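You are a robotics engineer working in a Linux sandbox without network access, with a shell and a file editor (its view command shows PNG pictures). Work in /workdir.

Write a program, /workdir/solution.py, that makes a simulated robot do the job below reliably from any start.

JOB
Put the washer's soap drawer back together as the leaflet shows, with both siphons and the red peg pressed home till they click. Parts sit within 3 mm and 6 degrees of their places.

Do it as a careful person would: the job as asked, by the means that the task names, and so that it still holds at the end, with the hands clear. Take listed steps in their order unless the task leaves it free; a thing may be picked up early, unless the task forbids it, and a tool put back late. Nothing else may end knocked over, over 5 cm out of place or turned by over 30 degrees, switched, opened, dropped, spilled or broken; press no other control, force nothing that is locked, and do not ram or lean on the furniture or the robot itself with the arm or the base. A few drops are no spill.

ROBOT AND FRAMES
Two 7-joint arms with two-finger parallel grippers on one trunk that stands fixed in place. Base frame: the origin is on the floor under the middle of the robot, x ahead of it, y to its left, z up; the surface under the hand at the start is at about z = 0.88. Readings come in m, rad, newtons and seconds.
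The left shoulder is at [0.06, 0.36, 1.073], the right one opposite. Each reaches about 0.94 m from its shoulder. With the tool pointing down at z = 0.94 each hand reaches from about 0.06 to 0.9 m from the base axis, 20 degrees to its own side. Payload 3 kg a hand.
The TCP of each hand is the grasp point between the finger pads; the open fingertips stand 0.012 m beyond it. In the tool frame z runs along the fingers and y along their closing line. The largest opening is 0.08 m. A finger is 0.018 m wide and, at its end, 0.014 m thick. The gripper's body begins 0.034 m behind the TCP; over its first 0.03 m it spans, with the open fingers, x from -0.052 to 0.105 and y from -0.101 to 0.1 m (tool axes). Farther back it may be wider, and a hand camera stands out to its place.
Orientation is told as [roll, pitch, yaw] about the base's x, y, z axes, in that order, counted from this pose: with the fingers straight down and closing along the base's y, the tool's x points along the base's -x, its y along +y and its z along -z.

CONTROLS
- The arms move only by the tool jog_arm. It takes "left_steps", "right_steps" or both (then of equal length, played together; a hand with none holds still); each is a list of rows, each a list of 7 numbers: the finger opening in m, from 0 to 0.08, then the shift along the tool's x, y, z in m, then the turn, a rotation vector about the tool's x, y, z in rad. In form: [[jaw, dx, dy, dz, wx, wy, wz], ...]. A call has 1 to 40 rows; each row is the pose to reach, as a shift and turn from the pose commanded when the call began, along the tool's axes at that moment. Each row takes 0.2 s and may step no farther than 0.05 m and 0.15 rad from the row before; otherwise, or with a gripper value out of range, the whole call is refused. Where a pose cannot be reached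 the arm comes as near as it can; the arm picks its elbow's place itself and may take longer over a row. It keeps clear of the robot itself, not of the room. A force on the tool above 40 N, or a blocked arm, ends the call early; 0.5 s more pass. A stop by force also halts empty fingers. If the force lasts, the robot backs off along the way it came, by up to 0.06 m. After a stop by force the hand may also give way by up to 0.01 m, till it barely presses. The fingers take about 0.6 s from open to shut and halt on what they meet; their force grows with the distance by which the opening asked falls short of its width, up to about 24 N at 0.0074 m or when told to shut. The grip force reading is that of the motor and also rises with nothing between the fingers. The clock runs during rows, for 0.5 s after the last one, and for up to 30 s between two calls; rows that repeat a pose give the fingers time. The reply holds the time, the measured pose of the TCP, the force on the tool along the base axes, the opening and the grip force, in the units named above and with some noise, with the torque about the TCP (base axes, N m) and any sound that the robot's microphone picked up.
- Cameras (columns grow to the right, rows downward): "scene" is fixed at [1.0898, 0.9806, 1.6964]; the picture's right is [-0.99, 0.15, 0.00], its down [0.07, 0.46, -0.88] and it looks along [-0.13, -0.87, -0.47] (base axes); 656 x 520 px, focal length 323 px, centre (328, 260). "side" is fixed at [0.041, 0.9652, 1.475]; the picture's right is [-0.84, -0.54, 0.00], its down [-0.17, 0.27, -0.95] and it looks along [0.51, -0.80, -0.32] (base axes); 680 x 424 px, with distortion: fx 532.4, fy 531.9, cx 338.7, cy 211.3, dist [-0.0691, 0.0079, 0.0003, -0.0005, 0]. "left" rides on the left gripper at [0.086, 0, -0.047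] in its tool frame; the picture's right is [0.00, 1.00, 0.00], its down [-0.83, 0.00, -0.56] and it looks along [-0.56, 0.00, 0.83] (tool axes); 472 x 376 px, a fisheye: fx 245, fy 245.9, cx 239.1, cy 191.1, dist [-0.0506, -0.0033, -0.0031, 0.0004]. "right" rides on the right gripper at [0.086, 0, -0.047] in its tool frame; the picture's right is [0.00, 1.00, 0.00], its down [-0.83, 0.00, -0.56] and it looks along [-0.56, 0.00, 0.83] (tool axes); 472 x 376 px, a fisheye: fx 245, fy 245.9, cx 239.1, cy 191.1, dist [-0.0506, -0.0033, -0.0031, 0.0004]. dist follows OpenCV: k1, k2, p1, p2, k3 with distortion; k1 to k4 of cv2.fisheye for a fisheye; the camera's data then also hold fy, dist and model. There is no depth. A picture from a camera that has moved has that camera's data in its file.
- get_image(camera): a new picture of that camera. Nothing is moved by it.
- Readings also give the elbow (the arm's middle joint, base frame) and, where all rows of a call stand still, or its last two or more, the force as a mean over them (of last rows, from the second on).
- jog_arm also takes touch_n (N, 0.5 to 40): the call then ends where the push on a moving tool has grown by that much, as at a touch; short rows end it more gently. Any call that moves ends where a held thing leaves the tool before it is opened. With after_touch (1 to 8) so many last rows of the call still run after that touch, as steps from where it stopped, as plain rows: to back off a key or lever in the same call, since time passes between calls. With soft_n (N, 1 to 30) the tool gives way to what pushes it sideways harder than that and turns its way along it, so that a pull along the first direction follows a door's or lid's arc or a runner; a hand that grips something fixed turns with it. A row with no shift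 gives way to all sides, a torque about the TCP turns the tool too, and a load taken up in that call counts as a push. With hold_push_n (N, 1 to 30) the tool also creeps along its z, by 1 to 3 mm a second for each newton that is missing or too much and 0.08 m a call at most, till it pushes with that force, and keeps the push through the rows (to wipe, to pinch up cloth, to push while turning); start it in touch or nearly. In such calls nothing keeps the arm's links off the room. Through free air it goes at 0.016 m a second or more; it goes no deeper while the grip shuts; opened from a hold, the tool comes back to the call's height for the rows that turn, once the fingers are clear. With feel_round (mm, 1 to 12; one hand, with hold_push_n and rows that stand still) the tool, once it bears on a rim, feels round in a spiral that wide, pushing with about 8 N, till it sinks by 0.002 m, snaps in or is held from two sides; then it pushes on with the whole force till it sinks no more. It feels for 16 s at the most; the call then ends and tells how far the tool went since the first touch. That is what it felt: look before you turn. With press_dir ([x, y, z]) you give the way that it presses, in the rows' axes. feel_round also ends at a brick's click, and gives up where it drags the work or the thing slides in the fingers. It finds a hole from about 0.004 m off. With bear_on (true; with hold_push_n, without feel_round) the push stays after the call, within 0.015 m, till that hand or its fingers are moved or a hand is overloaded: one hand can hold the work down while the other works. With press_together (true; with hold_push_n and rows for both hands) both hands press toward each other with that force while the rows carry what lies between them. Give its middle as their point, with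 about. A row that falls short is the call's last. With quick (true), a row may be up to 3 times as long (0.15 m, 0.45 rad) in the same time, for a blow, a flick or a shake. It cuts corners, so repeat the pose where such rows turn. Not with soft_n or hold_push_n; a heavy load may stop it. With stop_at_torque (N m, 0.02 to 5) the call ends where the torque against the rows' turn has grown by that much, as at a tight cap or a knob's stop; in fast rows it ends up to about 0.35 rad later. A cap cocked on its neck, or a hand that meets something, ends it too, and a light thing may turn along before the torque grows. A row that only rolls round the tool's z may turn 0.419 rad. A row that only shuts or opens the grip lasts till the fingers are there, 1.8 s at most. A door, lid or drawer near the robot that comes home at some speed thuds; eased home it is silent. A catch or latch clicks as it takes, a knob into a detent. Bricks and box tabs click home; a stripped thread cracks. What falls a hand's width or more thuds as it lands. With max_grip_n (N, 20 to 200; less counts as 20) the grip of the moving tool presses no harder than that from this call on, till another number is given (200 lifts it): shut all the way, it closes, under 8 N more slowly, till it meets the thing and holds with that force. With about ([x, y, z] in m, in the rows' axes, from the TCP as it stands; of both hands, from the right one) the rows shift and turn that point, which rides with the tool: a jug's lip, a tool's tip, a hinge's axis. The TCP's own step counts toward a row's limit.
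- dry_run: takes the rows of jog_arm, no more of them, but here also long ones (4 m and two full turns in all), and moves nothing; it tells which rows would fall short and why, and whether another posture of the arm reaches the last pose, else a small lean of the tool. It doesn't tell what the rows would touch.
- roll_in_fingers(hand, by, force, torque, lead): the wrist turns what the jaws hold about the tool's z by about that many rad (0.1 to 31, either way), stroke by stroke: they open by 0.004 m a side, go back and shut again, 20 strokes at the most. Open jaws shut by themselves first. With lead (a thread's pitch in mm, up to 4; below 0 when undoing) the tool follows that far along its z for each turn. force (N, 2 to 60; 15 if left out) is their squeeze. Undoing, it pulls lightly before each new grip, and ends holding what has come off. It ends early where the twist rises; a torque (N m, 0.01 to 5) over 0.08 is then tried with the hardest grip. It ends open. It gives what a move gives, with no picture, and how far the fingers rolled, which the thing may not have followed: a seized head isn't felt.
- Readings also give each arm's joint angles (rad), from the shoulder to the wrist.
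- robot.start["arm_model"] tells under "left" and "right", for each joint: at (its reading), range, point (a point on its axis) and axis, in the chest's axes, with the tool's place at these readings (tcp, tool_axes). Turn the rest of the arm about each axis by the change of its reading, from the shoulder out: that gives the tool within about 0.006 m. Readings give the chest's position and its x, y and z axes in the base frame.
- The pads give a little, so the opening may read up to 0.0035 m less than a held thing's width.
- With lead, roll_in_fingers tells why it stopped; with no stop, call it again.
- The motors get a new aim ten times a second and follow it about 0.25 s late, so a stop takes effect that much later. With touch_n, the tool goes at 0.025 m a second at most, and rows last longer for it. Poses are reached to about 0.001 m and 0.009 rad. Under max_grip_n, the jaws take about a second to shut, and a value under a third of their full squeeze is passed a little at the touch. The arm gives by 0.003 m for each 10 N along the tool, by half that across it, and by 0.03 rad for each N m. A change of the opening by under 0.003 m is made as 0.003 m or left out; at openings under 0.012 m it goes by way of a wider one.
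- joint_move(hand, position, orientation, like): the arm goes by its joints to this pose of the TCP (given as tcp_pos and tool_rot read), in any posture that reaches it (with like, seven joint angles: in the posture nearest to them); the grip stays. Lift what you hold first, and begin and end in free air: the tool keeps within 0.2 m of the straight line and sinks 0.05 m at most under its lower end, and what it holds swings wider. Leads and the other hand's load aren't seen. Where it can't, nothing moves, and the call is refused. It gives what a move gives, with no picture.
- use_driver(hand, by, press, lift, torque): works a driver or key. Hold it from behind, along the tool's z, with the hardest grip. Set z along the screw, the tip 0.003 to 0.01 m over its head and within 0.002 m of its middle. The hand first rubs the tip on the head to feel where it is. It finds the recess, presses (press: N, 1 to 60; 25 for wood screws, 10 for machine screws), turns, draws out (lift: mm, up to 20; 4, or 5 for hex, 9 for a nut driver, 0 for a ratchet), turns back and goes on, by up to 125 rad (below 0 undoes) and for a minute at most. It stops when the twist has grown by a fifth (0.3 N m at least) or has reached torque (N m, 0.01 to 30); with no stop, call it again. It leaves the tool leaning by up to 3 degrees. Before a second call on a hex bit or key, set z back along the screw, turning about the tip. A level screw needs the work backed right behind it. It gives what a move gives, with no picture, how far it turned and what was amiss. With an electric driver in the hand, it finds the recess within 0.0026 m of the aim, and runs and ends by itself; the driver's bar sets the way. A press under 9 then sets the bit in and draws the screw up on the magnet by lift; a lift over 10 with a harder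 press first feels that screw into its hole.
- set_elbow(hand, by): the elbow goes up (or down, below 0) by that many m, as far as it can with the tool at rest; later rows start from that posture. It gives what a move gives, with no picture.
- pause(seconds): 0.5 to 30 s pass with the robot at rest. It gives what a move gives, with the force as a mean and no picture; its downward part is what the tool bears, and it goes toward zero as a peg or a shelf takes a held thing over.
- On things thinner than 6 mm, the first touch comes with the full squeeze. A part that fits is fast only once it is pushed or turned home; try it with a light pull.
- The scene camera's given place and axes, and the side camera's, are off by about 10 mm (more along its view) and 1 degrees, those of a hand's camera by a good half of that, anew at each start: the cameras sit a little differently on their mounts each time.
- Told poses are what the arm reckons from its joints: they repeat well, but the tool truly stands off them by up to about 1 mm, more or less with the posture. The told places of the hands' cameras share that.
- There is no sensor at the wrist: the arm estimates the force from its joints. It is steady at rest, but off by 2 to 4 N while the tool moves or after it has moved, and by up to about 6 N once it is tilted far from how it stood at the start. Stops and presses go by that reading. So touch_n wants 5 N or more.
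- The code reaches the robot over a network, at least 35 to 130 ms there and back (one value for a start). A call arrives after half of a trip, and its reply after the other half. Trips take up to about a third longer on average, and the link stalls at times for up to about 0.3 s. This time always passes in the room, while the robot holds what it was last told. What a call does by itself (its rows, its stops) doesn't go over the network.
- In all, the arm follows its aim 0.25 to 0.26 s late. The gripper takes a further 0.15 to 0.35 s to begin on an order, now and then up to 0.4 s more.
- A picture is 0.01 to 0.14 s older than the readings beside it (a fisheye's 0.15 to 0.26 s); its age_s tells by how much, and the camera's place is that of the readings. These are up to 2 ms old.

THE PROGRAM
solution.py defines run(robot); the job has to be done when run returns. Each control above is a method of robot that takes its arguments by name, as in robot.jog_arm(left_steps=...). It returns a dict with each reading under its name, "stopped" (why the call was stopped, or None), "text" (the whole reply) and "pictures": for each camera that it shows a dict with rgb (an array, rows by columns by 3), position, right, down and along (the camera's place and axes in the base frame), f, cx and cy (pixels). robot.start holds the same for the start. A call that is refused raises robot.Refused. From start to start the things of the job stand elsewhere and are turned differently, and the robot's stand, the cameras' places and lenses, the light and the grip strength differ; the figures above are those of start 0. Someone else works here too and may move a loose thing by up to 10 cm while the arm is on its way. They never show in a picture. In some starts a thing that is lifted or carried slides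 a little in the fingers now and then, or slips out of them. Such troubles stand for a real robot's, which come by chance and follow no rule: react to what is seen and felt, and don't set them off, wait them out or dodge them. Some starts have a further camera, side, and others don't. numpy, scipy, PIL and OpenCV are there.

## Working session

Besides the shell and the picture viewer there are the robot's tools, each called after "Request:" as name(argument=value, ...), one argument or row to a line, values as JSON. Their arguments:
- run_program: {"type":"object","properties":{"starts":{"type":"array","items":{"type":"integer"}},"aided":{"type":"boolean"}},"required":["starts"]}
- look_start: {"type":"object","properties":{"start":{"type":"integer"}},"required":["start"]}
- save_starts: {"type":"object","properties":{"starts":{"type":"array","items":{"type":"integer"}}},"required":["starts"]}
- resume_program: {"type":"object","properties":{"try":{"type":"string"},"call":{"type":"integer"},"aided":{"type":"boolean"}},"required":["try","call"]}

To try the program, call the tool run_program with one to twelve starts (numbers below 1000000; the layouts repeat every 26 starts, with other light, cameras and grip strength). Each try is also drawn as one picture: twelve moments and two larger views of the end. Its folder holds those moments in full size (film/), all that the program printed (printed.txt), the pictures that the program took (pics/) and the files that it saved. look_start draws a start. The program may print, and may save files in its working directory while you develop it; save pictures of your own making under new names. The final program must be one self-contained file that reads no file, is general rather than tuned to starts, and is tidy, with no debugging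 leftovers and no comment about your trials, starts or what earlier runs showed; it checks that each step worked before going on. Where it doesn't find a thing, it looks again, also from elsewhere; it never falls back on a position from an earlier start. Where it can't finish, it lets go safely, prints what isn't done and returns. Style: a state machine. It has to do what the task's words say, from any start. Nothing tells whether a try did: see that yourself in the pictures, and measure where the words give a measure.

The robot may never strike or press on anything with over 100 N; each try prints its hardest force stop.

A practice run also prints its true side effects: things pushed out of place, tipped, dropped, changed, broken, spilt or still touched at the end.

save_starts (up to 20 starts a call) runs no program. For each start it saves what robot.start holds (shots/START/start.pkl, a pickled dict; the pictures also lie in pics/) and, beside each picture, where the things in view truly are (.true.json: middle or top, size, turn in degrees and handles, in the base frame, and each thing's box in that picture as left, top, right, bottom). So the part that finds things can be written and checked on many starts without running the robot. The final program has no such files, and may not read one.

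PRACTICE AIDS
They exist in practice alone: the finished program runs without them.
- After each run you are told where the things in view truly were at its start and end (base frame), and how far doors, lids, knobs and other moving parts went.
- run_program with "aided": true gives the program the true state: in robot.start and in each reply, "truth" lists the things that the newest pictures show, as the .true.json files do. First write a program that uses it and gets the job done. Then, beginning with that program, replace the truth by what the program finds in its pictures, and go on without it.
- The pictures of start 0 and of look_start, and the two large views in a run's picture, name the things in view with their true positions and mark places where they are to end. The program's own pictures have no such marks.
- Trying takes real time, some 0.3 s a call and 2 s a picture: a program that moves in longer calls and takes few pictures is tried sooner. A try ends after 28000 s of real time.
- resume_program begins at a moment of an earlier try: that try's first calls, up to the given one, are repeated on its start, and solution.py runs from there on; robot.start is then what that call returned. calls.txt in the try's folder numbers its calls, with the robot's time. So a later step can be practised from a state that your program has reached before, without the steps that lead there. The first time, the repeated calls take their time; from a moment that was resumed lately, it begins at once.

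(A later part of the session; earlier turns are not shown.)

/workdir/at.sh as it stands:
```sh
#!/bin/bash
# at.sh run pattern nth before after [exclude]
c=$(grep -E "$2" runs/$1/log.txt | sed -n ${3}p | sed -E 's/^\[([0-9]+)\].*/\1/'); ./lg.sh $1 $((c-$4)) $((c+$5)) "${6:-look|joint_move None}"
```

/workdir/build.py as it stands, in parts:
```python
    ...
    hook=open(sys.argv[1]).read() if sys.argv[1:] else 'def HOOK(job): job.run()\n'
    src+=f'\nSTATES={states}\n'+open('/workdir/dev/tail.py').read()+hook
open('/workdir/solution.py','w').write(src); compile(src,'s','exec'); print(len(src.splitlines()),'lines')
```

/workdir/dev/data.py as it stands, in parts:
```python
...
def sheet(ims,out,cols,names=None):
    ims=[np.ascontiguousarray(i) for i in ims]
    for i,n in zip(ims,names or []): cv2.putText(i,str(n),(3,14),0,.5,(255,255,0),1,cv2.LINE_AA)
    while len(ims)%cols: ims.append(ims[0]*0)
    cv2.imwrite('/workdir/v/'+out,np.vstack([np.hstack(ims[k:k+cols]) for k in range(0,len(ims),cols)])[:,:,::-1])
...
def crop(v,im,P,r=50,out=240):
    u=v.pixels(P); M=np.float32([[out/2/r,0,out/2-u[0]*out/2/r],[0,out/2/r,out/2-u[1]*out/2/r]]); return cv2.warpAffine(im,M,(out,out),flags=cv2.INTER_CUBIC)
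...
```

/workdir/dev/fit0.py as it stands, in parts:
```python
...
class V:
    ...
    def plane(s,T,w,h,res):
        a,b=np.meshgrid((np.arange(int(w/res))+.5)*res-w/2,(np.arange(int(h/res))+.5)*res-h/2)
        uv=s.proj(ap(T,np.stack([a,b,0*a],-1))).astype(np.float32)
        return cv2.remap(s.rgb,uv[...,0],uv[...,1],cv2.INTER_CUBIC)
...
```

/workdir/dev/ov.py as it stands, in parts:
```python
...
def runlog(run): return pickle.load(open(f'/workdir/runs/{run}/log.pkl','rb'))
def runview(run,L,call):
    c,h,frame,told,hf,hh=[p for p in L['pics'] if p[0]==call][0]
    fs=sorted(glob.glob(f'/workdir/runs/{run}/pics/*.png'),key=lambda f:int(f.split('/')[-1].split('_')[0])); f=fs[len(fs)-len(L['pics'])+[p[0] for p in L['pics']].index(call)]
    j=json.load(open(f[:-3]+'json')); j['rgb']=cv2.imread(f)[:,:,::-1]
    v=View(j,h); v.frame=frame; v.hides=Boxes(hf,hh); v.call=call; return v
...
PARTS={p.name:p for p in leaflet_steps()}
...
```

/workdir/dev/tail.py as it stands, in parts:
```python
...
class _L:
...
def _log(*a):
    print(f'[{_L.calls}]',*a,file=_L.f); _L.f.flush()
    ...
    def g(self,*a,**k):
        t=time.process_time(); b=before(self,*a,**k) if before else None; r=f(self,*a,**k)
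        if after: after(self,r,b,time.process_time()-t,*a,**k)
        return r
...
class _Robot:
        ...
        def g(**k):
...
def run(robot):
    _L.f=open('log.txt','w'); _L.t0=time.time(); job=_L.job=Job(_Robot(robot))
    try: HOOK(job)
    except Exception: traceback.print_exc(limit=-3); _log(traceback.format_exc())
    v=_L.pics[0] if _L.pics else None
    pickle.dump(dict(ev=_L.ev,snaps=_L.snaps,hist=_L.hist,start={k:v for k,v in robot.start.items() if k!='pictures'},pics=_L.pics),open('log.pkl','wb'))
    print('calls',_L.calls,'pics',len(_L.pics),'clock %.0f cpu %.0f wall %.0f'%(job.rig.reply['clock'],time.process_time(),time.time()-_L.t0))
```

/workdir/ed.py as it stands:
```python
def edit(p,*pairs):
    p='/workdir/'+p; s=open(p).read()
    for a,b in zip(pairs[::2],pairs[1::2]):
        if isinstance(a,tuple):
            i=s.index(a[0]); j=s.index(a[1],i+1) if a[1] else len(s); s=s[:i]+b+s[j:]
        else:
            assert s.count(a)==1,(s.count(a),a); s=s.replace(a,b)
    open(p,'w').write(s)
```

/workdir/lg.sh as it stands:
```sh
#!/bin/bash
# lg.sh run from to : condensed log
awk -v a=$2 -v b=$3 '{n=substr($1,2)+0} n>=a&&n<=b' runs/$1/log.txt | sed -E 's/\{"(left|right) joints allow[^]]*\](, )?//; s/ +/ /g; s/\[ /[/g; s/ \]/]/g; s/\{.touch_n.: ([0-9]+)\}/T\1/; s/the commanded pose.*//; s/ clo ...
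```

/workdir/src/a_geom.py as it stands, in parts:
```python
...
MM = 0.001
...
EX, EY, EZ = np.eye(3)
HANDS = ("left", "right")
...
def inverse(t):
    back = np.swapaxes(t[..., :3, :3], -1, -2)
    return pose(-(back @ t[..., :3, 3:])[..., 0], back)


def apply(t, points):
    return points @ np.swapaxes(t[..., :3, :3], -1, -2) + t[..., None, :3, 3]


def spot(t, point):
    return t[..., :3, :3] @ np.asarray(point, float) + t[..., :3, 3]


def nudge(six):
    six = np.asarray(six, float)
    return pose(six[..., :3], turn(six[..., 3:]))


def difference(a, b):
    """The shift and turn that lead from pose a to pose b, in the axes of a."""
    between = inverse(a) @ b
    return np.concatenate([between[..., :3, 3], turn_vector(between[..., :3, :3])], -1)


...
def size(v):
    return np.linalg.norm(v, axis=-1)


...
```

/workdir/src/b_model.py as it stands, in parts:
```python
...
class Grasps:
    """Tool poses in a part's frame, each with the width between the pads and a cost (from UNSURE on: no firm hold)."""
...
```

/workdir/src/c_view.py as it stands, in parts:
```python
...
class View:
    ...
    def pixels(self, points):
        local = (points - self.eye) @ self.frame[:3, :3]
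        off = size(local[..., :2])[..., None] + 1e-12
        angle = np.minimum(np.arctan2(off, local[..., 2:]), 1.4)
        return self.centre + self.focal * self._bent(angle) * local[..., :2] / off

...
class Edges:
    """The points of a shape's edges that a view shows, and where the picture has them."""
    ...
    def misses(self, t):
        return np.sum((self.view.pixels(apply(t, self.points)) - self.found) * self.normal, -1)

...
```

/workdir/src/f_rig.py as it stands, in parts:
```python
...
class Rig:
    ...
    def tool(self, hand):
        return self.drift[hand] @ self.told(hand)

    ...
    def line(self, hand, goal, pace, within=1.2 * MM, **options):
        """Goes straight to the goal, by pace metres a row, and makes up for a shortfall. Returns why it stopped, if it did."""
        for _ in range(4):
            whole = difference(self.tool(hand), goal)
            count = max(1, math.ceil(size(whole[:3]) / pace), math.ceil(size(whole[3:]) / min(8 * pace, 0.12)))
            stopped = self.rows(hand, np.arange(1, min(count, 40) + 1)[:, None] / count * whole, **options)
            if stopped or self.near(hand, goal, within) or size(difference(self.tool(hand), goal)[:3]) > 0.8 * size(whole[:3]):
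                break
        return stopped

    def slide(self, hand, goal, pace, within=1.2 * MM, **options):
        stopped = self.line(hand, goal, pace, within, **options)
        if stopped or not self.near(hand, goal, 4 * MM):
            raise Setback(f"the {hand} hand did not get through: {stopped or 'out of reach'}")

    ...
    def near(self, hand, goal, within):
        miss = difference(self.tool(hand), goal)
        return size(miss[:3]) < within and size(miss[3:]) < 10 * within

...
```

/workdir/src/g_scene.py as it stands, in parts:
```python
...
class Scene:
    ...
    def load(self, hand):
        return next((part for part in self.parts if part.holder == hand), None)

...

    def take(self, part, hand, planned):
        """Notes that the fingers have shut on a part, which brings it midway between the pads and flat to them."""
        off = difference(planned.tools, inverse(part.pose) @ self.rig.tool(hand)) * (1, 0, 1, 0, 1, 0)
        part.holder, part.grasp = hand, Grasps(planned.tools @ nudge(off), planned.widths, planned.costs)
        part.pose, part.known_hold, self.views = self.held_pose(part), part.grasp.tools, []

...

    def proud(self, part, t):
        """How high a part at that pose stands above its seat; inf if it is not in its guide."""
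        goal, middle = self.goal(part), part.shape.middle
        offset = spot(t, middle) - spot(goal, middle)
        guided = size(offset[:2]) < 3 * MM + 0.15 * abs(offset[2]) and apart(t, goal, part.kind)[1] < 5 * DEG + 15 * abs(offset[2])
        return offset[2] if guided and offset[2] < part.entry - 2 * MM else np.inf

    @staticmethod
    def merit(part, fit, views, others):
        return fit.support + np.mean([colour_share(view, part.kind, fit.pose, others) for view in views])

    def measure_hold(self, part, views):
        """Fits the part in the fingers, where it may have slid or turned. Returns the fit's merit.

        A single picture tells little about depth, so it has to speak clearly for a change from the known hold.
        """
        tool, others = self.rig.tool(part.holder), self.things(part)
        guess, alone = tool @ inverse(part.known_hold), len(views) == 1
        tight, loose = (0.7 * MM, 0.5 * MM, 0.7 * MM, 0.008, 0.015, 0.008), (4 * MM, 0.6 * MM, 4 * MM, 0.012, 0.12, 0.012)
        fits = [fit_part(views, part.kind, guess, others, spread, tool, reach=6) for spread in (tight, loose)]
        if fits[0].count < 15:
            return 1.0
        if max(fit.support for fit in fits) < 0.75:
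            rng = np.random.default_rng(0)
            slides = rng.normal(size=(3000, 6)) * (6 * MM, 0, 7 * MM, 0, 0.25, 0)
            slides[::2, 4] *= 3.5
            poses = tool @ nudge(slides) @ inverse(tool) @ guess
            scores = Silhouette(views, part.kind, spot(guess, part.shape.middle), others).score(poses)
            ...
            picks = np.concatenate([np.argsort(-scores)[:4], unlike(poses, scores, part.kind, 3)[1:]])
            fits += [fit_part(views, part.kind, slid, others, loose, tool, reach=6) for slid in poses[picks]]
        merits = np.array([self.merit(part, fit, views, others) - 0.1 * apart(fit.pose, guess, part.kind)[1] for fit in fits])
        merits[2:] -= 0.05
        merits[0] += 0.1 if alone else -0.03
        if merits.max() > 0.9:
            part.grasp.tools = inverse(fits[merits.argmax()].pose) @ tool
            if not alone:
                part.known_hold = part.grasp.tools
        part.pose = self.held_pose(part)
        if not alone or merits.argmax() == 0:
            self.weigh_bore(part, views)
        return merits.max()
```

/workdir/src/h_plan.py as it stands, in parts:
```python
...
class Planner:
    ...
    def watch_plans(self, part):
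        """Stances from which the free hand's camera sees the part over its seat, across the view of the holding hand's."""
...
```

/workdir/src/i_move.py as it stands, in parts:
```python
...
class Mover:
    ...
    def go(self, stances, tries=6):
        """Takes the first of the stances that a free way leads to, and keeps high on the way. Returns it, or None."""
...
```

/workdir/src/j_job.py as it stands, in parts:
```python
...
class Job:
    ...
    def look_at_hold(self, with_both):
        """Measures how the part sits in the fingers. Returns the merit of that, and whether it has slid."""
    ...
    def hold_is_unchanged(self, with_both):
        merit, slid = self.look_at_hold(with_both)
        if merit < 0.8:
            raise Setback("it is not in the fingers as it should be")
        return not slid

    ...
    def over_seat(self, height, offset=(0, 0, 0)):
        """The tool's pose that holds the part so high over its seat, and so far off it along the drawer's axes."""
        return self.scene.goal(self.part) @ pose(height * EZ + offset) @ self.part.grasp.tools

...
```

```bash
cd /workdir && cat dev/big.py dev/ov.py | cut -c1-260; grep -E "^\[12(0[0-9]|1[0-9])\].*look" runs/013_start7/log.txt; ./at.sh 013_start13 "STATE inspect drawer front" 1 0 50 "look" | cut -c1-130; for s in 2 3 16; do ./at.sh 013_start$s "STATE release drawer front" 1 16 0 "look|STATE" | grep -E "hold|jog.* [23][0-9] \[" | cut -c1-130; grep place_plans runs/013_start$s/log.txt | tail -1; done
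```

```text
"""big.py run call[,call] [x,y,z drawer mm] [r]: enlarged crops round a drawer point with the model's edges"""
exec(open('/workdir/dev/ov.py').read().split("if __name__")[0])
run=sys.argv[1]; L=runlog(run); ims=[]; P=np.array(eval(sys.argv[3]))*MM; r=float(sys.argv[4])
for call in map(int,sys.argv[2].split(',')):
    v=runview(run,L,call); job=restore(run,L,call); c=spot(job.scene.drawer,P); im=crop(v,v.rgb,c,r,500)
    if sys.argv[5:]:
        e=Edges(v,BODY,job.scene.drawer,1.5); u0=v.pixels(c)
        for p in v.pixels(apply(job.scene.drawer,e.points)): cv2.circle(im,tuple(np.round(((p-u0)*250/r+250)*8).astype(int)),9,(255,0,0),-1,cv2.LINE_AA,3)
    ims.append(im)
sheet(ims,'a.png',min(3,len(ims)),sys.argv[2].split(','))
"""ov.py run call[,call...] [r]: overlays of the events that end at these calls"""
exec(open('/workdir/dev/data.py').read())
def runlog(run): return pickle.load(open(f'/workdir/runs/{run}/log.pkl','rb'))
def runview(run,L,call):
    c,h,frame,told,hf,hh=[p for p in L['pics'] if p[0]==call][0]
    fs=sorted(glob.glob(f'/workdir/runs/{run}/pics/*.png'),key=lambda f:int(f.split('/')[-1].split('_')[0])); f=fs[len(fs)-len(L['pics'])+[p[0] for p in L['pics']].index(call)]
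    j=json.load(open(f[:-3]+'json')); j['rgb']=cv2.imread(f)[:,:,::-1]
    v=View(j,h); v.frame=frame; v.hides=Boxes(hf,hh); v.call=call; return v
def restore(run,L,call):
    k=max((k for k in L['snaps'] if k[0]<=call),key=lambda k:k[0]); k=[x for x in L['snaps'] if x[0]==k[0]][-1]; s=pickle.loads(L['snaps'][k])
    job=Job(FakeRobot(L['start'])); S=job.scene; S.bench,S.drawer,S.leaflet,S.white=s['scene']; job.rig.order,job.rig.mount,job.rig.drift=s['rig']; job.rig.reply=s['reply']
    for p,x in zip(S.parts,s['parts']):
        p.pose,p.bore,p.holder,g,p.clicked,p.done=x; p.grasp=g and Grasps(*g)
    job.part=None if s['part'] is None else S.parts[s['part']]; return job
PARTS={p.name:p for p in leaflet_steps()}
def overlay(v,shape,T,r=None,out=300):
    c=spot(T,shape.middle); r=r or max(25,1.5*v.focal[0]*shape.radius/size(v.eye-c)); im=crop(v,v.rgb,c,r,out); u0=v.pixels(c)
    e=Edges(v,shape,T,1.5)
    for p in v.pixels(apply(T,e.points)): cv2.circle(im,tuple(np.round(((p-u0)*out/2/r+out/2)*8).astype(int)),7,(0,255,0),-1,cv2.LINE_AA,3)
    return im
if __name__=='__main__':
    run=sys.argv[1]; L=runlog(run); ims=[];names=[]
    for call in sys.argv[2].split(','):
        if call[0]=='p':
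            v=runview(run,L,int(call[1:])); ims.append(cv2.resize(v.rgb[:,48:424],(300,300))); names.append(call); continue
        for e in L['ev']:
            if e['call']==int(call) and e['pose'] is not None:
                for c,h,fr in e['views'][-3:]:
                    ims.append(overlay(runview(run,L,c),PARTS[e['name']].shape,e['pose'],float(sys.argv[3]) if sys.argv[3:] else None)); names.append(f"{c}{h[0]} {e['kind']}")
    sheet(ims,'a.png',min(5,len(ims)),names)
[1200]   look r n335 s0.94 drift [-0.4  0.5  0.3] dr [-0.2  0.9 -0.1]
[1202]   look l n334 s0.98 drift [ 0.7 -0.   0.4] dr [-0.2  0.9 -0.1]
[1205]   look r n273 s0.93 drift [-0.1  0.2  0.2] dr [-0.3  0.8 -0.1]
[1207]   look l n334 s0.93 drift [0.6 0.1 0.5] dr [-0.3  0.8 -0.1]
[1215]   look r n274 s0.94 drift [-0.2 -0.1  0.3] dr [-0.3  0.8 -0.1]
[1217]   look l n335 s0.92 drift [0.6 0.2 0.5] dr [-0.3  0.8 -0.1]
[936] jog r 3 [0 -0.3 0.4 -17.8] F [-1.3 1.3 -1.2] w0.0 g20 z120.5'stops so far': '1, the hardest at 40 N'}
[936] STATE verify release peg
[936] STATE choose release peg
[936] STATE inspect drawer front
[937] jog r 1 [80 0 0 0] {'max_grip_n': 26} F [-1.1 1.5 -0.9] w80.0 g0 z120.8'stops so far': '1, the hardest at 40 N'}
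[938] pause None'stops so far': '1, the hardest at 40 N'}
[939] joint_move None'stops so far': '1, the hardest at 40 N'}
[940] pause None'stops so far': '1, the hardest at 40 N'}
[942] joint_move None'stops so far': '1, the hardest at 40 N'}
[943] joint_move None'stops so far': '1, the hardest at 40 N'}
[944] pause None'stops so far': '1, the hardest at 40 N'}
[945] search drawer front merit 1.38 bore 0 err [1 -0.9 0.2] tilt 0/0 t1
[945] STATE pick drawer front
[945] pick_plans 50 r c1.6 lean0 w7 at[3.5 -25 67] t2
[946] jog r 1 [23 0 0 0] {'max_grip_n': 26} F [-0.9 -0.5 -0.2] w23.2 g0 z179.2'stops so far': '1, the hardest at 40 N'}
[947] pause None'stops so far': '1, the hardest at 40 N'}
[948] joint_move None'stops so far': '1, the hardest at 40 N'}
[949] joint_move None'stops so far': '1, the hardest at 40 N'}
[950] joint_move None'stops so far': '1, the hardest at 40 N'}
[951] pause None'stops so far': '1, the hardest at 40 N'}
[952] confirm True [0 -0.2 -2] [-0.2 0 -0] bore 0 err [1 -0.8 -1.7] tilt 1/0
[953] jog r 8 [23 -0.4 0.4 38.6] T8 F [-0.3 -0.6 0.9] w23.2 g0 z83.6'stops so far': '1, the hardest at 40 N'}
[954] pause None'stops so far': '1, the hardest at 40 N'}
[955] confirm True [-1.2 -0.7 -0.6] [-0.8 1 0] bore 0 err [1.5 -0.4 -2.5] tilt 1/0
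[956] jog r 2 [23 0.6 0.1 2.6] T8 F [-0.8 0.5 1.3] w23.2 g0 z81.3'stops so far': '1, the hardest at 40 N'}
[957] jog r 8 [23 -0.1 0.5 16] T8 F [-0.5 -0.2 4.1] w23.5 g0 z66.8'stops so far': '1, the hardest at 40 N'}
[958] jog r 1 [23 -0.3 0.6 1.5] T8 F [-1.4 0.5 4.9] w23.5 g0 z66.6'stops so far': '1, the hardest at 40 N'}
[959] jog r 1 [0 0 0 0] {'max_grip_n': 26} F [-1.7 0.1 8.8] w6.5 g28 z69.0'stops so far': '1, the hardest at 40 N'}
[960] pause None'stops so far': '1, the hardest at 40 N'}
[961] jog r 6 [0 -0.3 -0.3 -16] T20 F [-2.3 0.9 -2.4] w6.5 g28 z79.4'stops so far': '1, the hardest at 40 N'}
[962] jog r 2 [0 0 -1.6 -5.6] T20 F [-2.1 -1.2 -3.1] w6.5 g28 z85.3'stops so far': '1, the hardest at 40 N'}
[963] jog r 6 [0 -1 -0.5 -44] F [-0.6 -0.6 -1.3] w6.5 g28 z129.6'stops so far': '1, the hardest at 40 N'}
[963] STATE hold drawer front
[964] pause None'stops so far': '1, the hardest at 40 N'}
[965] hold merit 1.77 1 shift [-0.4 0 -0.5] [0.6 0.4 -0.1] bore 0 err [0.3 -0.4 -1.9] tilt 2/1
[965] place_plans 1 r c0.1 lean1 w7 at[3.5 -24.6 70.1] t0
[966] joint_move None'stops so far': '1, the hardest at 40 N'}
[966] STATE insert drawer front
[966] watch_plans 22 l c1.6 lean60 t1
[967] joint_move None'stops so far': '1, the hardest at 40 N'}
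[968] joint_move None'stops so far': '1, the hardest at 40 N'}
[969] pause None'stops so far': '1, the hardest at 40 N'}
[971] pause None'stops so far': '1, the hardest at 40 N'}
[972] hold merit 1.52 2 shift [-0.4 -0.1 -0.2] [-1.8 0.1 0.3] bore 0 err [0.1 -1.1 -1.3] tilt 2/1
[973] jog r 8 [0 0 -2 35.5] T8 F [0 -1.2 -0.3] w6.5 g28 z122.8'stops so far': '1, the hardest at 40 N'}
[974] pause None'stops so far': '1, the hardest at 40 N'}
[976] pause None'stops so far': '1, the hardest at 40 N'}
[977] hold merit 1.37 2 shift [-0.1 -0.1 -0.1] [-1.4 0.8 -0.5] bore 0 err [-0.1 -1 -0.6] tilt 2/1
[978] jog r 2 [0 0.7 1.7 2] T8 F [-1.1 -0.6 -0.2] w6.5 g28 z120.0'stops so far': '1, the hardest at 40 N'}
[979] jog r 1 [0 0.1 0.4 1.1] T8 F [-2 -1.8 -0.7] w6.5 g28 z119.4'stops so far': '1, the hardest at 40 N'}
[980] jog r 1 [0 0.3 -0.9 2.1] T8 F [-2.2 -1.1 -0.3] w6.5 g28 z117.6'stops so far': '1, the hardest at 40 N'}
[981] jog r 33 [0 1.1 2.8 49.1] T8 F [-1.4 0.5 1.8] w6.5 g28 z114.9 TOUCH@6; 
[982] jog r 3 [0 -0.1 -0.3 -7] F [-0.9 -0.8 -2.3] w6.5 g28 z121.8'stops so far': '1, the hardest at 40 N'}
[983] jog r 1 [0 -0.9 0.6 -1.1] T8 F [0.5 -0.1 -3.2] w6.5 g28 z122.5'stops so far': '1, the hardest at 40 N'}
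[984] pause None'stops so far': '1, the hardest at 40 N'}
[986] pause None'stops so far': '1, the hardest at 40 N'}
[938] jog r 33 [0 0.3 -1.4 49.2] T8 F [-2.6 -0.1 2.5] w6.5 g32 z112.6 TOUCH@5; 
[943] jog r 33 [0 0.4 -1.9 48.4] T8 F [-2.1 0.9 0.3] w6.5 g32 z112.5 TOUCH@6; 
[948] jog r 34 [0 0.2 -3 49.8] T8 F [-0.9 0.6 2.5] w6.5 g32 z112.6 TOUCH@6; 
[953] jog r 33 [0 1.1 -1.4 48.3] T8 F [0 1.9 1.5] w6.5 g32 z76.2 TOUCH@28; 
[891]   place_plans 1 r c0.2 lean0 w7 at[ 3.7 24.9 67.5] t0
[960] jog r 33 [0 1.1 -1.3 49.1] T8 F [1.6 -0.4 -2.2] w6.7 g26 z112.0 TOUCH@6; 
[965] jog r 33 [0 0.8 -1.1 49.3] T8 F [-1.1 -0.2 -1.6] w6.7 g26 z112.0 TOUCH@5; 
[970] jog r 33 [0 1.3 -1.6 48.8] T8 F [-1 0.8 0.3] w6.7 g26 z112.3 TOUCH@5; 
[975] jog r 34 [0 1.8 -1.5 50] T8 F [2.2 3.3 2.5] w6.7 g26 z66.4 
[913]   place_plans 1 r c0.0 lean0 w7 at[ 3.8 -0.6 67.7] t0
[1148] hold merit 1.41 2 shift [1.2 -0.3 -0.6] [-0.1 0.6 0.3] bore 0 err [-0.6 -1.5 -0.5] tilt 1/1
[1153] hold merit 1.47 2 shift [0 0 0.3] [0 0.3 -0] bore 0 err [0.2 -0.8 -0.9] tilt 1/0
[1157] jog r 33 [0 1.1 -0.6 49.2] T8 F [-1.1 -0.8 4.9] w6.5 g26 z66.6 
[1140]   place_plans 1 r c0.0 lean0 w7 at[ 2.5  0.8 67.7] t0
```

```bash
cd /workdir && sed -i "s/(, )?\\\\}?\/\/\"/(, )?(.stops so far.*)?\\\\}?\/\/\"/" lg.sh; cat > dev/ov2.py <<'EOF'
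"""ov2.py run calls size: large overlays of hold events, with agreeing (green) and other (red) edge points"""
exec(open('/workdir/dev/ov.py').read().split("if __name__")[0])
run=sys.argv[1]; L=runlog(run); ims=[]; out=int(sys.argv[3])
for call in map(int,sys.argv[2].split(',')):
    for e in L['ev']:
        if e['call']==call and e['pose'] is not None:
            for c,h,fr in e['views'][-3:]:
                v=runview(run,L,c); sh=PARTS[e['name']].shape; T=e['pose']; m=spot(T,sh.middle); r=1.1*v.focal[0]*sh.radius/size(v.eye-m); u0=v.pixels(m)
                im=np.uint8(255*(crop(v,v.rgb,m,r,out)/255)**.6); E=Edges(v,sh,T,1.5); ok=(np.abs(E.misses(T))<.9)&(E.weight>.3)
                for p,o in zip(v.pixels(apply(T,E.points)),ok): cv2.circle(im,tuple(np.round(((p-u0)*out/2/r+out/2)*8).astype(int)),9,(0,255,0) if o else (255,0,0),-1,cv2.LINE_AA,3)
                ims.append(im)
sheet(ims,'a.png',2)
EOF
python dev/ov2.py 013_start7 1202,1217 620
```

```text
(no output)
```

View /workdir/v/a.png

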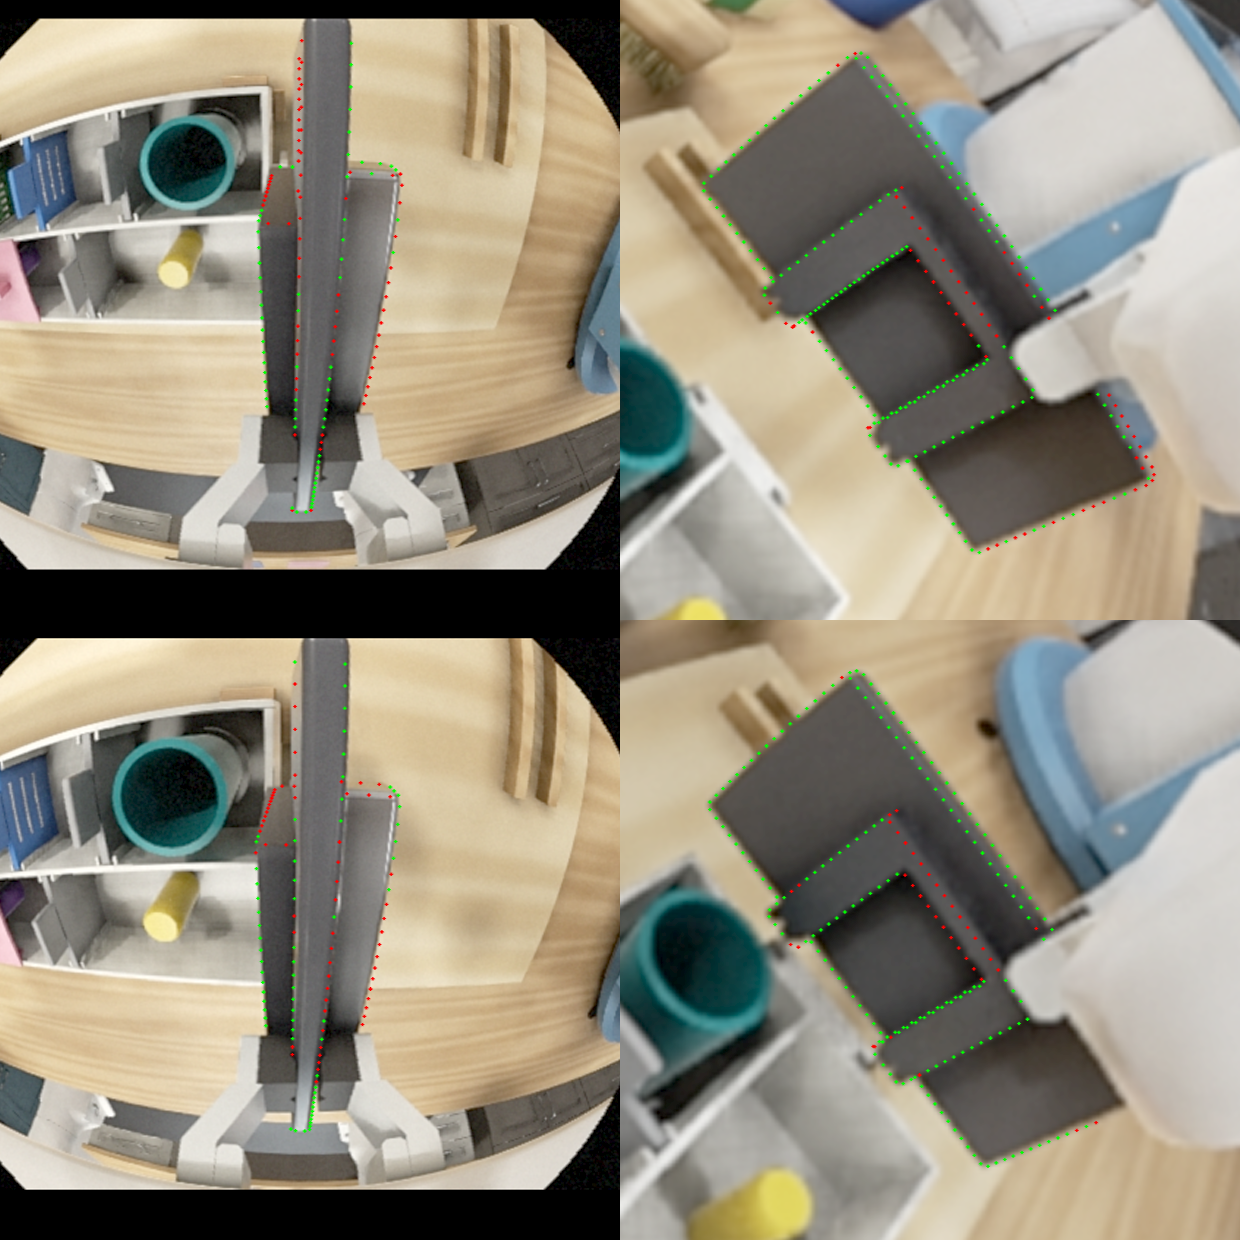

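```bash
cd /workdir && ./at.sh 013_start13 "STATE pick measuring beaker" 1 0 118 "look|watch_plans|jog r [123] \[0 [^]]*\] T8 F \[[^]]*\] w[0-9.]+ g[0-9]+ z[0-9.]+ *$" | cut -c1-150 | head -90
```

```text
[483] search measuring beaker merit 1.40 bore 0 err [1.6 -0.5 0.9] tilt 1/0 t1
[483] STATE pick measuring beaker
[483] pick_plans 372 r c2.9 lean1 w42 at[0 0 55] t3
[484] jog r 1 [57.9 0 0 0] {'max_grip_n': 26} F [0.2 0.8 0.4] w58.0 g0 z109.1
[488] confirm True [0.4 -1 -0.7] [-1.8 -0.2 -1.4] bore 0 err [1.6 -0.1 0.2] tilt 2/0
[489] jog r 8 [57.9 1.2 0.8 37.1] T8 F [-0.6 0.1 -0.4] w58.0 g0 z73.7
[491] confirm True [-0.6 1.2 0.7] [0.6 0.9 -2.6] bore 0 err [0.7 -0.5 0.9] tilt 1/0
[492] jog r 3 [57.9 -0.8 -0.1 1.8] T8 F [-0.1 0.3 -1] w58.0 g0 z71.3
[493] jog r 8 [57.9 0 -0.4 15.3] T8 F [-1.3 0.4 0.7] w58.0 g0 z56.6
[494] jog r 1 [0 0 0 0] {'max_grip_n': 26} F [-1.3 0.3 0.7] w40.0 g28 z56.7
[496] jog r 6 [0 -0.1 0 -16] T20 F [-0.7 -0.3 -1.2] w40.0 g28 z72.4
[497] jog r 6 [0 -0.3 -0.1 -44] F [-1.1 -0.3 -2.2] w40.0 g28 z116.4
[497] STATE hold measuring beaker
[499] hold merit 1.78 1 shift [0 -1 -0.1] [-0.9 0 0.1] bore 0 err [1.1 -0.4 -0.5] tilt 1/2
[499] place_plans 14 r c0.8 lean1 w42 at[0 -1 55.7] t0
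[500] STATE insert measuring beaker
[506] hold merit 1.68 2 shift [0.7 0.2 -0.4] [-0.7 1.1 -0.1] bore 0 err [0.5 -0.8 0.7] tilt 1/1
[507] jog r 8 [0 -1.3 -0.1 35.1] T8 F [-1 1.4 0.4] w40.0 g28 z108.7
[511] hold merit 1.65 2 shift [0.2 -0.4 0] [-0.3 0.3 0] bore 0 err [0.2 -1.6 0.6] tilt 0/1
[512] jog r 15 [0 0.3 0.8 37] T8 F [-0.5 -1.2 0.7] w40.0 g28 z71.9
[515] jog r 7 [0 0.3 -0.1 9.6] T8 F [-2 -1.1 7.2] w40.0 g28 z62.8
[516] jog r 4 [0 0.5 0.2 4.5] T8 F [-0.9 -0.1 0] w40.0 g28 z62.6 TOUCH@4; 
[517] jog r 4 [0 -0.3 -0.4 -10.2] F [-1.1 1.7 -2.1] w40.0 g28 z72.7
[518] jog r 1 [0 0.7 1 -0.1] F [-2.8 -0.1 -1.4] w40.0 g28 z72.4
[519] jog r 8 [0 -1.7 -1 -36.3] T8 F [-2.2 0.9 -1.3] w40.0 g28 z109.0
[523] hold merit 1.67 2 shift [-0.4 -0.1 -0.3] [-0.4 0.3 -0] bore 0 err [0.2 -1.2 0.8] tilt 0/1
[524] jog r 15 [0 0.8 1 37.3] T8 F [-1.3 -0.6 -0.4] w40.0 g28 z71.4
[527] jog r 8 [0 -0.5 0.3 10.5] T8 F [-0.5 -0.1 1] w40.0 g27 z62.8 TOUCH@8; 
[528] jog r 4 [0 -0.3 -0.4 -9.7] F [-1.9 0.3 -0.4] w40.0 g28 z72.7
[532] jog r 7 [0 -0.9 0.7 10.1] T8 F [0.1 -0.1 1.3] w40.0 g28 z63.0 TOUCH@7; 
[533] jog r 4 [0 -0.2 -0.4 -9.5] F [-1.5 0.6 -1.6] w40.0 g28 z72.4
[537] jog r 7 [0 -0.3 0.3 9.8] T8 F [-1.5 0.2 0.2] w40.0 g28 z62.7 TOUCH@7; 
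[538] jog r 4 [0 -0.3 -0.4 -9.8] F [-2.2 -0.4 -1.6] w40.0 g28 z72.2
[539] jog r 8 [0 -1.5 -3 -36.2] T8 F [-1.5 -0.1 -1.5] w40.0 g27 z108.7
[544] hold merit 1.58 2 shift [-0.1 0.2 -0.1] [0.3 0.3 0] bore 0 err [1.3 -0.9 0.5] tilt 1/1
[545] jog r 15 [0 1.2 1 36.9] T8 F [-1.9 -0.5 1.6] w40.0 g28 z70.9
[548] jog r 7 [0 0.6 0.9 10] T8 F [-0.9 -0.2 -0.5] w40.0 g28 z63.0 TOUCH@7; 
[549] jog r 4 [0 -0.3 -0.3 -9.5] F [-0.1 0.5 -2] w40.0 g28 z72.6
[553] jog r 7 [0 1.3 0.6 9.5] T8 F [-3.1 0.2 5.9] w40.0 g28 z62.9
[554] jog r 4 [0 0.5 0.6 4.9] T8 F [-1.7 0.6 13.1] w39.8 g28 z62.6
[555] jog r 4 [0 -0.4 -0.4 -9.9] F [-0.2 2.8 -1.4] w39.8 g27 z63.2
[555] SETBACK the right hand did not get through: out of reach
[555] STATE recover measuring beaker
[556] jog r 15 [0 -2.2 -2.1 -59.9] T15 F [-0.7 1.2 -0.8] w39.8 g28 z123.3
[557] jog r 1 [0 -1.1 -0.5 0.2] T15 F [-2.4 0.9 -0.2] w39.8 g28 z123.4
[557] STATE hold measuring beaker
[559] hold merit 1.76 1 shift [0 0 -0.1] [-0.3 0 0] bore 0 err [1 -0.6 0.3] tilt 1/1
[561] place_plans 0 t0
[561] go 0 None t0
[561] STATE hand_over measuring beaker
[562] jog l 1 [50.9 0 0 0] {'max_grip_n': 26} F [1 -2.1 1.6] w51.0 g0 z411.3
[566] go 1 r c0.7 lean75 t4
[572] hold merit 1.50 2 shift [-0.1 1.5 1.6] [-0.4 -1 0] bore 0 err [0.3 -0.1 0.1] tilt 74/74
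[574] confirm True [-0.1 0.2 -0.2] [1 -0.3 0] bore 0 err [0.2 0 -0.3] tilt 75/74
[575] jog l 8 [50.9 -0.7 -1 37.9] T8 F [1.7 1.6 -1.5] w51.0 g0 z143.5
[577] confirm True [-0.2 -0.5 0.2] [-2.1 -0.1 0.7] bore 0 err [-0.2 0 0.1] tilt 73/74
[578] jog l 3 [50.9 0.1 0.2 2.4] T8 F [2.5 0.9 -2] w51.0 g0 z142.9
[579] jog l 9 [50.9 0.1 -0.2 16.2] T8 F [2.7 -0.8 -2.2] w51.0 g0 z135.8
[580] jog l 1 [0 0 0 0] {'max_grip_n': 26} F [3.6 -1.1 -1.5] w39.3 g27 z135.9
[582] jog r 1 [49.9 0 0 0] {'max_grip_n': 26} F [1.8 1.2 2.5] w49.8 g0 z142.7
[584] jog r 14 [49.9 0.1 0 -55] T8 F [0.2 2.5 -0.2] w49.8 g0 z156.5
[584] STATE hold measuring beaker
[586] hold merit 1.99 1 shift [0.7 0.5 -1] [1.1 0 -1.2] bore 0 err [1 0.5 1.1] tilt 73/74
[588] place_plans 0 t0
[588] go 0 None t0
[588] STATE hand_over measuring beaker
[589] jog r 1 [53.9 0 0 0] {'max_grip_n': 26} F [-0.8 0.3 -0.1] w53.7 g0 z410.7
[597] hold merit 1.56 2 shift [-2.4 -0.3 0.7] [-0.3 -2.2 0.4] bore 0 err [-0.2 -0.4 -0.3] tilt 54/53
[599] confirm True [0.7 -0.7 0.3] [-0.3 -0.6 0] bore 0 err [0.3 -0.8 -0.3] tilt 54/53
[600] jog r 8 [53.9 1.9 3.4 36] T8 F [1.3 1.7 1.7] w53.7 g0 z145.4
```

```bash
cd /workdir && for s in 1 2 3 7 13 16; do echo == $s; a=$(grep -E "STATE pick measuring" runs/013_start$s/log.txt | head -1 | sed -E 's/^\[([0-9]+)\].*/\1/'); b=$(grep -E "STATE inspect softener cover" runs/013_start$s/log.txt | head -1| sed -E 's/^\[([0-9]+)\].*/\1/'); ./lg.sh 013_start$s $a $b "look" | grep -E "place_plans [1-9]|jog . [6-9] \[0 [^]]* (8|9|10|11)(\.[0-9])?\] T8|seatfit|SETB|force" | sed -E 's/^\[[0-9]+\] jog.*z([0-9.]+).*/\1/' | tr '\n' ' ' | sed 's/\(\[[0-9]*\] [a-zS]\)/\n\1/g' | cut -c1-200; echo; done
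```

```text
== 1

[638] place_plans 14 r c0.9 lean15 w42 at[2.2 0.6 57.2] t0 63.3 63.3 63.6 63.3 60.3 
[702] seatfit measuring beaker merit 1.60 [-0.1 -1.2 0] [-1.2 0.2 0.9] proud 0.0 

== 2

[652] place_plans 14 r c0.9 lean0 w42 at[-0.1 -0.2 54.8] t0 59.3 
[686] seatfit measuring beaker merit 1.75 [0 0.1 0.4] [-0.4 -0.2 -0.3] proud 0.4 

== 3

[542] place_plans 14 r c0.8 lean0 w42 at[0.6 0.7 55.1] t0 62.0 61.9 62.1 61.8 61.7 62.0 64.8 62.1 62.4 65.6 62.3 66.0 
[634] SETBACK it does not go into its place 
[639] place_plans 1 r c0.9 lean3 w42 at[0.1 -1.3 54.9] t0 58.9 
[670] seatfit measuring beaker merit 1.70 [-1.8 0.5 0.1] [0.2 1.8 -0.2] proud 0.0 

== 7

[672] place_plans 14 r c0.9 lean1 w42 at[0.4 -0.5 55.5] t0 62.2 62.0 
[703] SETBACK the right hand did not get through: out of reach 
[760] place_plans 14 r c0.8 lean1 w42 at[0.3 -0.9 55.3] t0 62.3 62.5 62.3 62.0 62.3 62.2 62.8 65.7 66.1 62.6 66.1 66.3 
[848] SETBACK it does not go into its place 
[941] place_plans 14 r c0.4 lean1 w42 at[0.1 -0.9 58] t0 65.6 65.4 69.5 65.4 63.2 60.3 
[1009] seatfit measuring beaker merit 1.48 [-0.2 0.6 -0.1] [0.3 0.8 -0.7] proud -0.1 

== 13

[499] place_plans 14 r c0.8 lean1 w42 at[0 -1 55.7] t0 62.8 62.8 63.0 62.7 63.0 62.9 
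[555] SETBACK the right hand did not get through: out of reach 
[666] place_plans 14 r c0.8 lean0 w42 at[-0.9 -0.8 55.3] t0 63.5 63.3 63.0 62.8 
[708] SETBACK the right hand did not get through: out of reach 
[713] place_plans 14 r c0.7 lean0 w42 at[-0.1 -1 56] t0 63.0 62.6 62.7 62.7 64.9 63.0 66.6 60.4 
[789] seatfit measuring beaker merit 1.68 [0.4 0.6 -0.1] [0.8 -0.5 -1.2] proud -0.1 

== 16

[823] place_plans 14 r c0.9 lean1 w42 at[0.1 -0.1 55.1] t0 60.1 
[856] seatfit measuring beaker merit 1.70 [-0.7 -0.6 0.3] [-1.1 0.2 0.6] proud 0.3 
```

```bash
cd /workdir && grep -E "^\[5(0[0-9]|1[01]|2[0-3])\].*look" runs/013_start13/log.txt; python dev/ov2.py 013_start13 511,544 560
```

```text
[504]   look r n300 s0.88 drift [-0.   0.3  0.7] dr [0.8 0.4 0.2]
[506]   look l n436 s0.96 drift [0.6 1.2 1.1] dr [0.8 0.4 0.2]
[509]   look r n316 s0.82 drift [0.  0.3 0.4] dr [0.8 0.5 0.2]
[511]   look l n416 s0.96 drift [0.6 1.  1. ] dr [0.8 0.5 0.2]
[521]   look r n321 s0.85 drift [0.3 0.4 0.5] dr [0.7 0.5 0.2]
[523]   look l n414 s0.95 drift [0.7 1.  1. ] dr [0.7 0.5 0.2]
```

View /workdir/v/a.png

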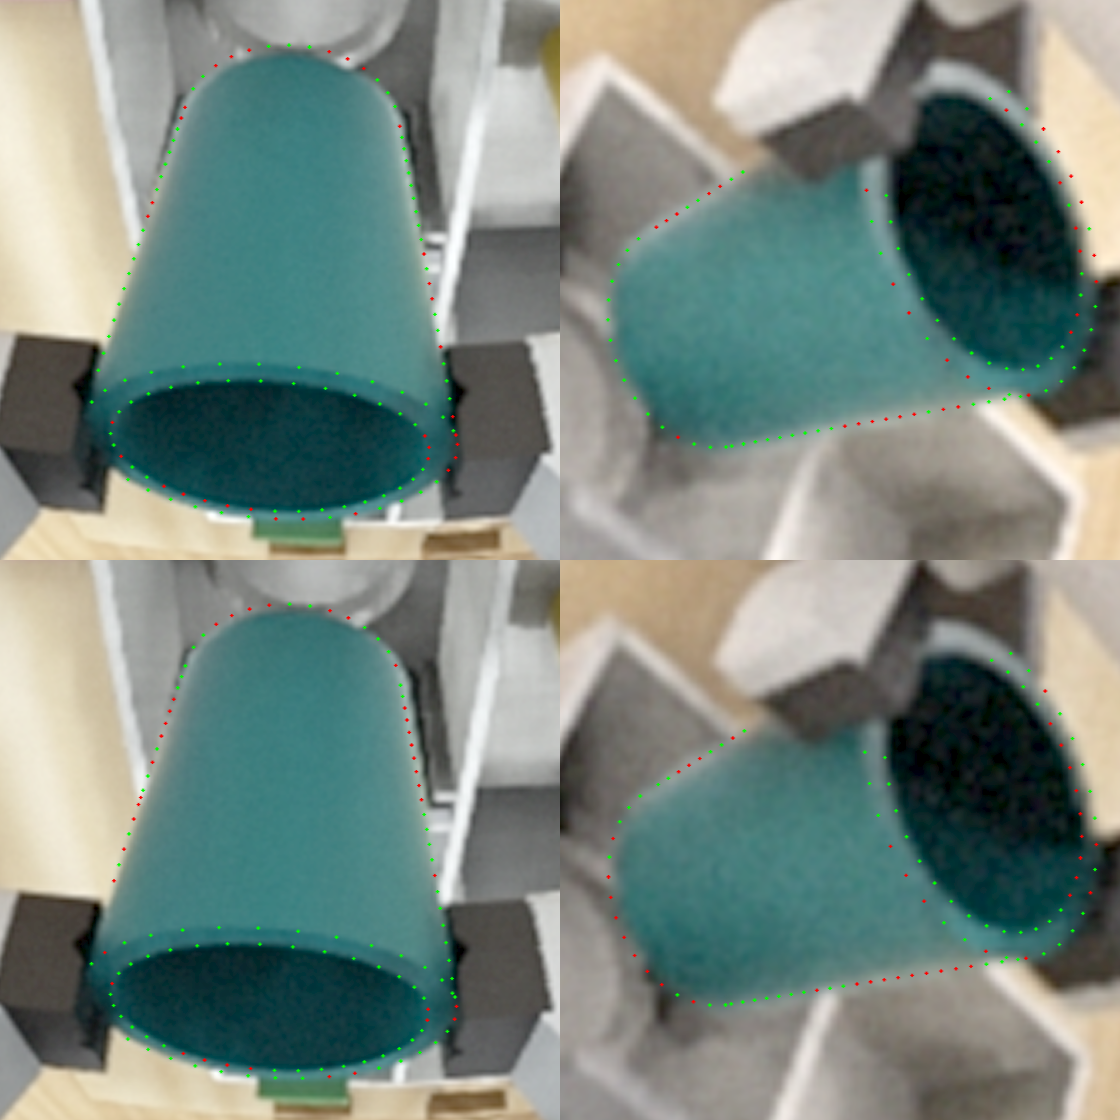

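```bash
cd /workdir && cat > /tmp/e3.py <<'EOF'
from ed import edit
edit('src/f_rig.py',
'''        for _ in range(4):
            whole = difference(self.tool(hand), goal)
''','''        stalls = 0
        for _ in range(4):
            whole = difference(self.tool(hand), goal)
''',
'''            if stopped or self.near(hand, goal, within) or size(difference(self.tool(hand), goal)[:3]) > 0.8 * size(whole[:3]):
''','''            stalls += size(difference(self.tool(hand), goal)[:3]) > 0.8 * size(whole[:3])
            if stopped or self.near(hand, goal, within) or stalls > 1:
''')
edit('src/g_scene.py',
'''        A single picture tells little about depth, so it has to speak clearly for a change from the known hold.
''','''        A single picture tells little about depth, so it has to speak clearly for a change from the known hold.
        The part stays flat to the pads, the more so the thinner it is.
''',
'''        tight, loose = (0.7 * MM, 0.5 * MM, 0.7 * MM, 0.008, 0.015, 0.008), (4 * MM, 0.6 * MM, 4 * MM, 0.012, 0.12, 0.012)
''','''        wobble = 0.001 + 9 * part.grasp.widths ** 2
        tight, loose = [(slide, 0.5 * MM, slide, wobble, swing, wobble + 0.004) for slide, swing in ((0.7 * MM, 0.015), (4 * MM, 0.12))]
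''',
'''                part.known_hold = part.grasp.tools
''','''                part.known_hold = self.flat_to_pads(part.known_hold, part.grasp.tools)
''',
'''    def take(self, part, hand, planned):
        """Notes that the fingers have shut on a part, which brings it midway between the pads and flat to them."""
        off = difference(planned.tools, inverse(part.pose) @ self.rig.tool(hand)) * (1, 0, 1, 0, 1, 0)
        part.holder, part.grasp = hand, Grasps(planned.tools @ nudge(off), planned.widths, planned.costs)
''','''    @staticmethod
    def flat_to_pads(flat, hold):
        """A hold without what it has, beyond the flat one, of shifts and turns out of the pads' plane."""
        return flat @ nudge(difference(flat, hold) * (1, 0, 1, 0, 1, 0))

    def take(self, part, hand, planned):
        """Notes that the fingers have shut on a part, which brings it midway between the pads and flat to them."""
        hold = self.flat_to_pads(planned.tools, inverse(part.pose) @ self.rig.tool(hand))
        part.holder, part.grasp = hand, Grasps(hold, planned.widths, planned.costs)
''')
edit('dev/tail.py',
"    _L.f=open('log.txt','w'); _L.t0=time.time(); job=_L.job=Job(_Robot(robot))\n",
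"""    _L.f=open('log.txt','w'); _L.t0=time.time(); R=_Robot(robot); res=globals().get('RESUME')
    if res:
        L=pickle.load(open(f'/workdir/runs/{res[0]}/log.pkl','rb')); R.start=L['start']; _L.calls=res[1]
    job=_L.job=Job(R)
    if res:
        s=pickle.loads(L['snaps'][[k for k in L['snaps'] if k[0]==res[1]][-1]]); S=job.scene
        S.bench,S.drawer,S.leaflet,S.white=s['scene']; S.sure=True; job.rig.order,job.rig.mount,job.rig.drift=s['rig']; job.rig.reply=robot.start
        for p,x in zip(S.parts,s['parts']):
            p.pose,p.bore,p.holder,g,p.clicked,p.done=x; p.grasp=g and Grasps(*g); p.known_hold=g and g[0]
        job.part=None if s['part'] is None else S.parts[s['part']]
        _log('resumed; pose mismatch',[float(size(np.array(s['reply'][h+'_tcp_pos'])-robot.start[h+'_tcp_pos'])) for h in HANDS])
""",
"start={k:v for k,v in robot.start.items() if k!='pictures'}","start={k:v for k,v in R.start.items() if k!='pictures'}")
EOF
python /tmp/e3.py; sed -n '498,503p' runs/013_start13/calls.txt | cut -c1-150
cat > dev/h_bk.py <<'EOF'
RESUME=('013_start13',500)
def HOOK(job):
    part,rig,S=job.part,job.rig,job.scene; hand=part.holder
    w=job.mover.go(job.planner.watch_plans(part)) is not None; job.hold_is_unchanged(w)
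    def H(): return (rig.tool(hand)[2,3]-job.over_seat(0)[2,3])*1e3
    def rows(ps,**k):
        t=rig.tool(hand); return rig.rows(hand,[np.r_[np.array(p[:3])@t[:3,:3],np.array(p[3:])@t[:3,:3]] for p in ps],**k)
    def spiral(pre,r,n=38,turns=4):
        a=np.linspace(0,1,n); return [(r*k*np.cos(k*turns*2*np.pi),r*k*np.sin(k*turns*2*np.pi),-pre,0,0,0) for k in a]+[(0,0,-pre,0,0,0)]*2
    def A():
        rig.rows(hand,np.zeros((3,6)),hold_push_n=8,feel_round=3,press_dir=(-EZ@rig.tool(hand)[:3,:3]).tolist()); _log(rig.reply['text'][:0],[l for l in rig.reply['text'].split('\n') if 'felt' in l or 'feel' in l][:1])
    def B(): rows(spiral(1.5*MM,2.5*MM))
    def C(): rows([(0,0,-1.5*MM,0,0,.3*np.sin(k)) for k in np.linspace(0,2*np.pi,20)])
    def D(): rows(spiral(3*MM,3*MM))
    for name,f in (('A',A),('B',B),('C',C),('D',D)):
        rig.slide(hand,job.over_seat(part.hover),5*MM); job.look_at_hold(w); out=[]
        for off in ((0,0),(1,0),(0,1),(-1,0),(0,-1)):
            o=np.array([*off,0])*MM
            for h in (12,10,8.5): rig.line(hand,job.over_seat(h*MM,o),2.5*MM,np.inf,touch_n=8)
            rig.line(hand,job.over_seat(-1.5*MM,o),1.5*MM,np.inf,touch_n=8); h0=H(); h1=h2=h0
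            if h0>1.8:
                rig.line(hand,job.over_seat(13*MM,o),2.5*MM,1*MM)
                rig.line(hand,job.over_seat((h0+.3)*MM,o),1.5*MM,.5*MM)
                f(); h1=H(); rig.line(hand,job.over_seat(-1.5*MM,o),1.5*MM,np.inf,touch_n=8); h2=H()
            out.append('%.1f>%.1f>%.1f'%(h0,h1,h2)); rig.line(hand,job.over_seat(14*MM,o),2.5*MM,2*MM)
        print(name,*out)
EOF
python build.py dev/h_bk.py
```

```text
498 853.2 s pause
499 853.2 s get_image
500 855.3 s joint_move
501 859.8 s joint_move
502 862.0 s joint_move
503 863.0 s pause
2333 lines
```

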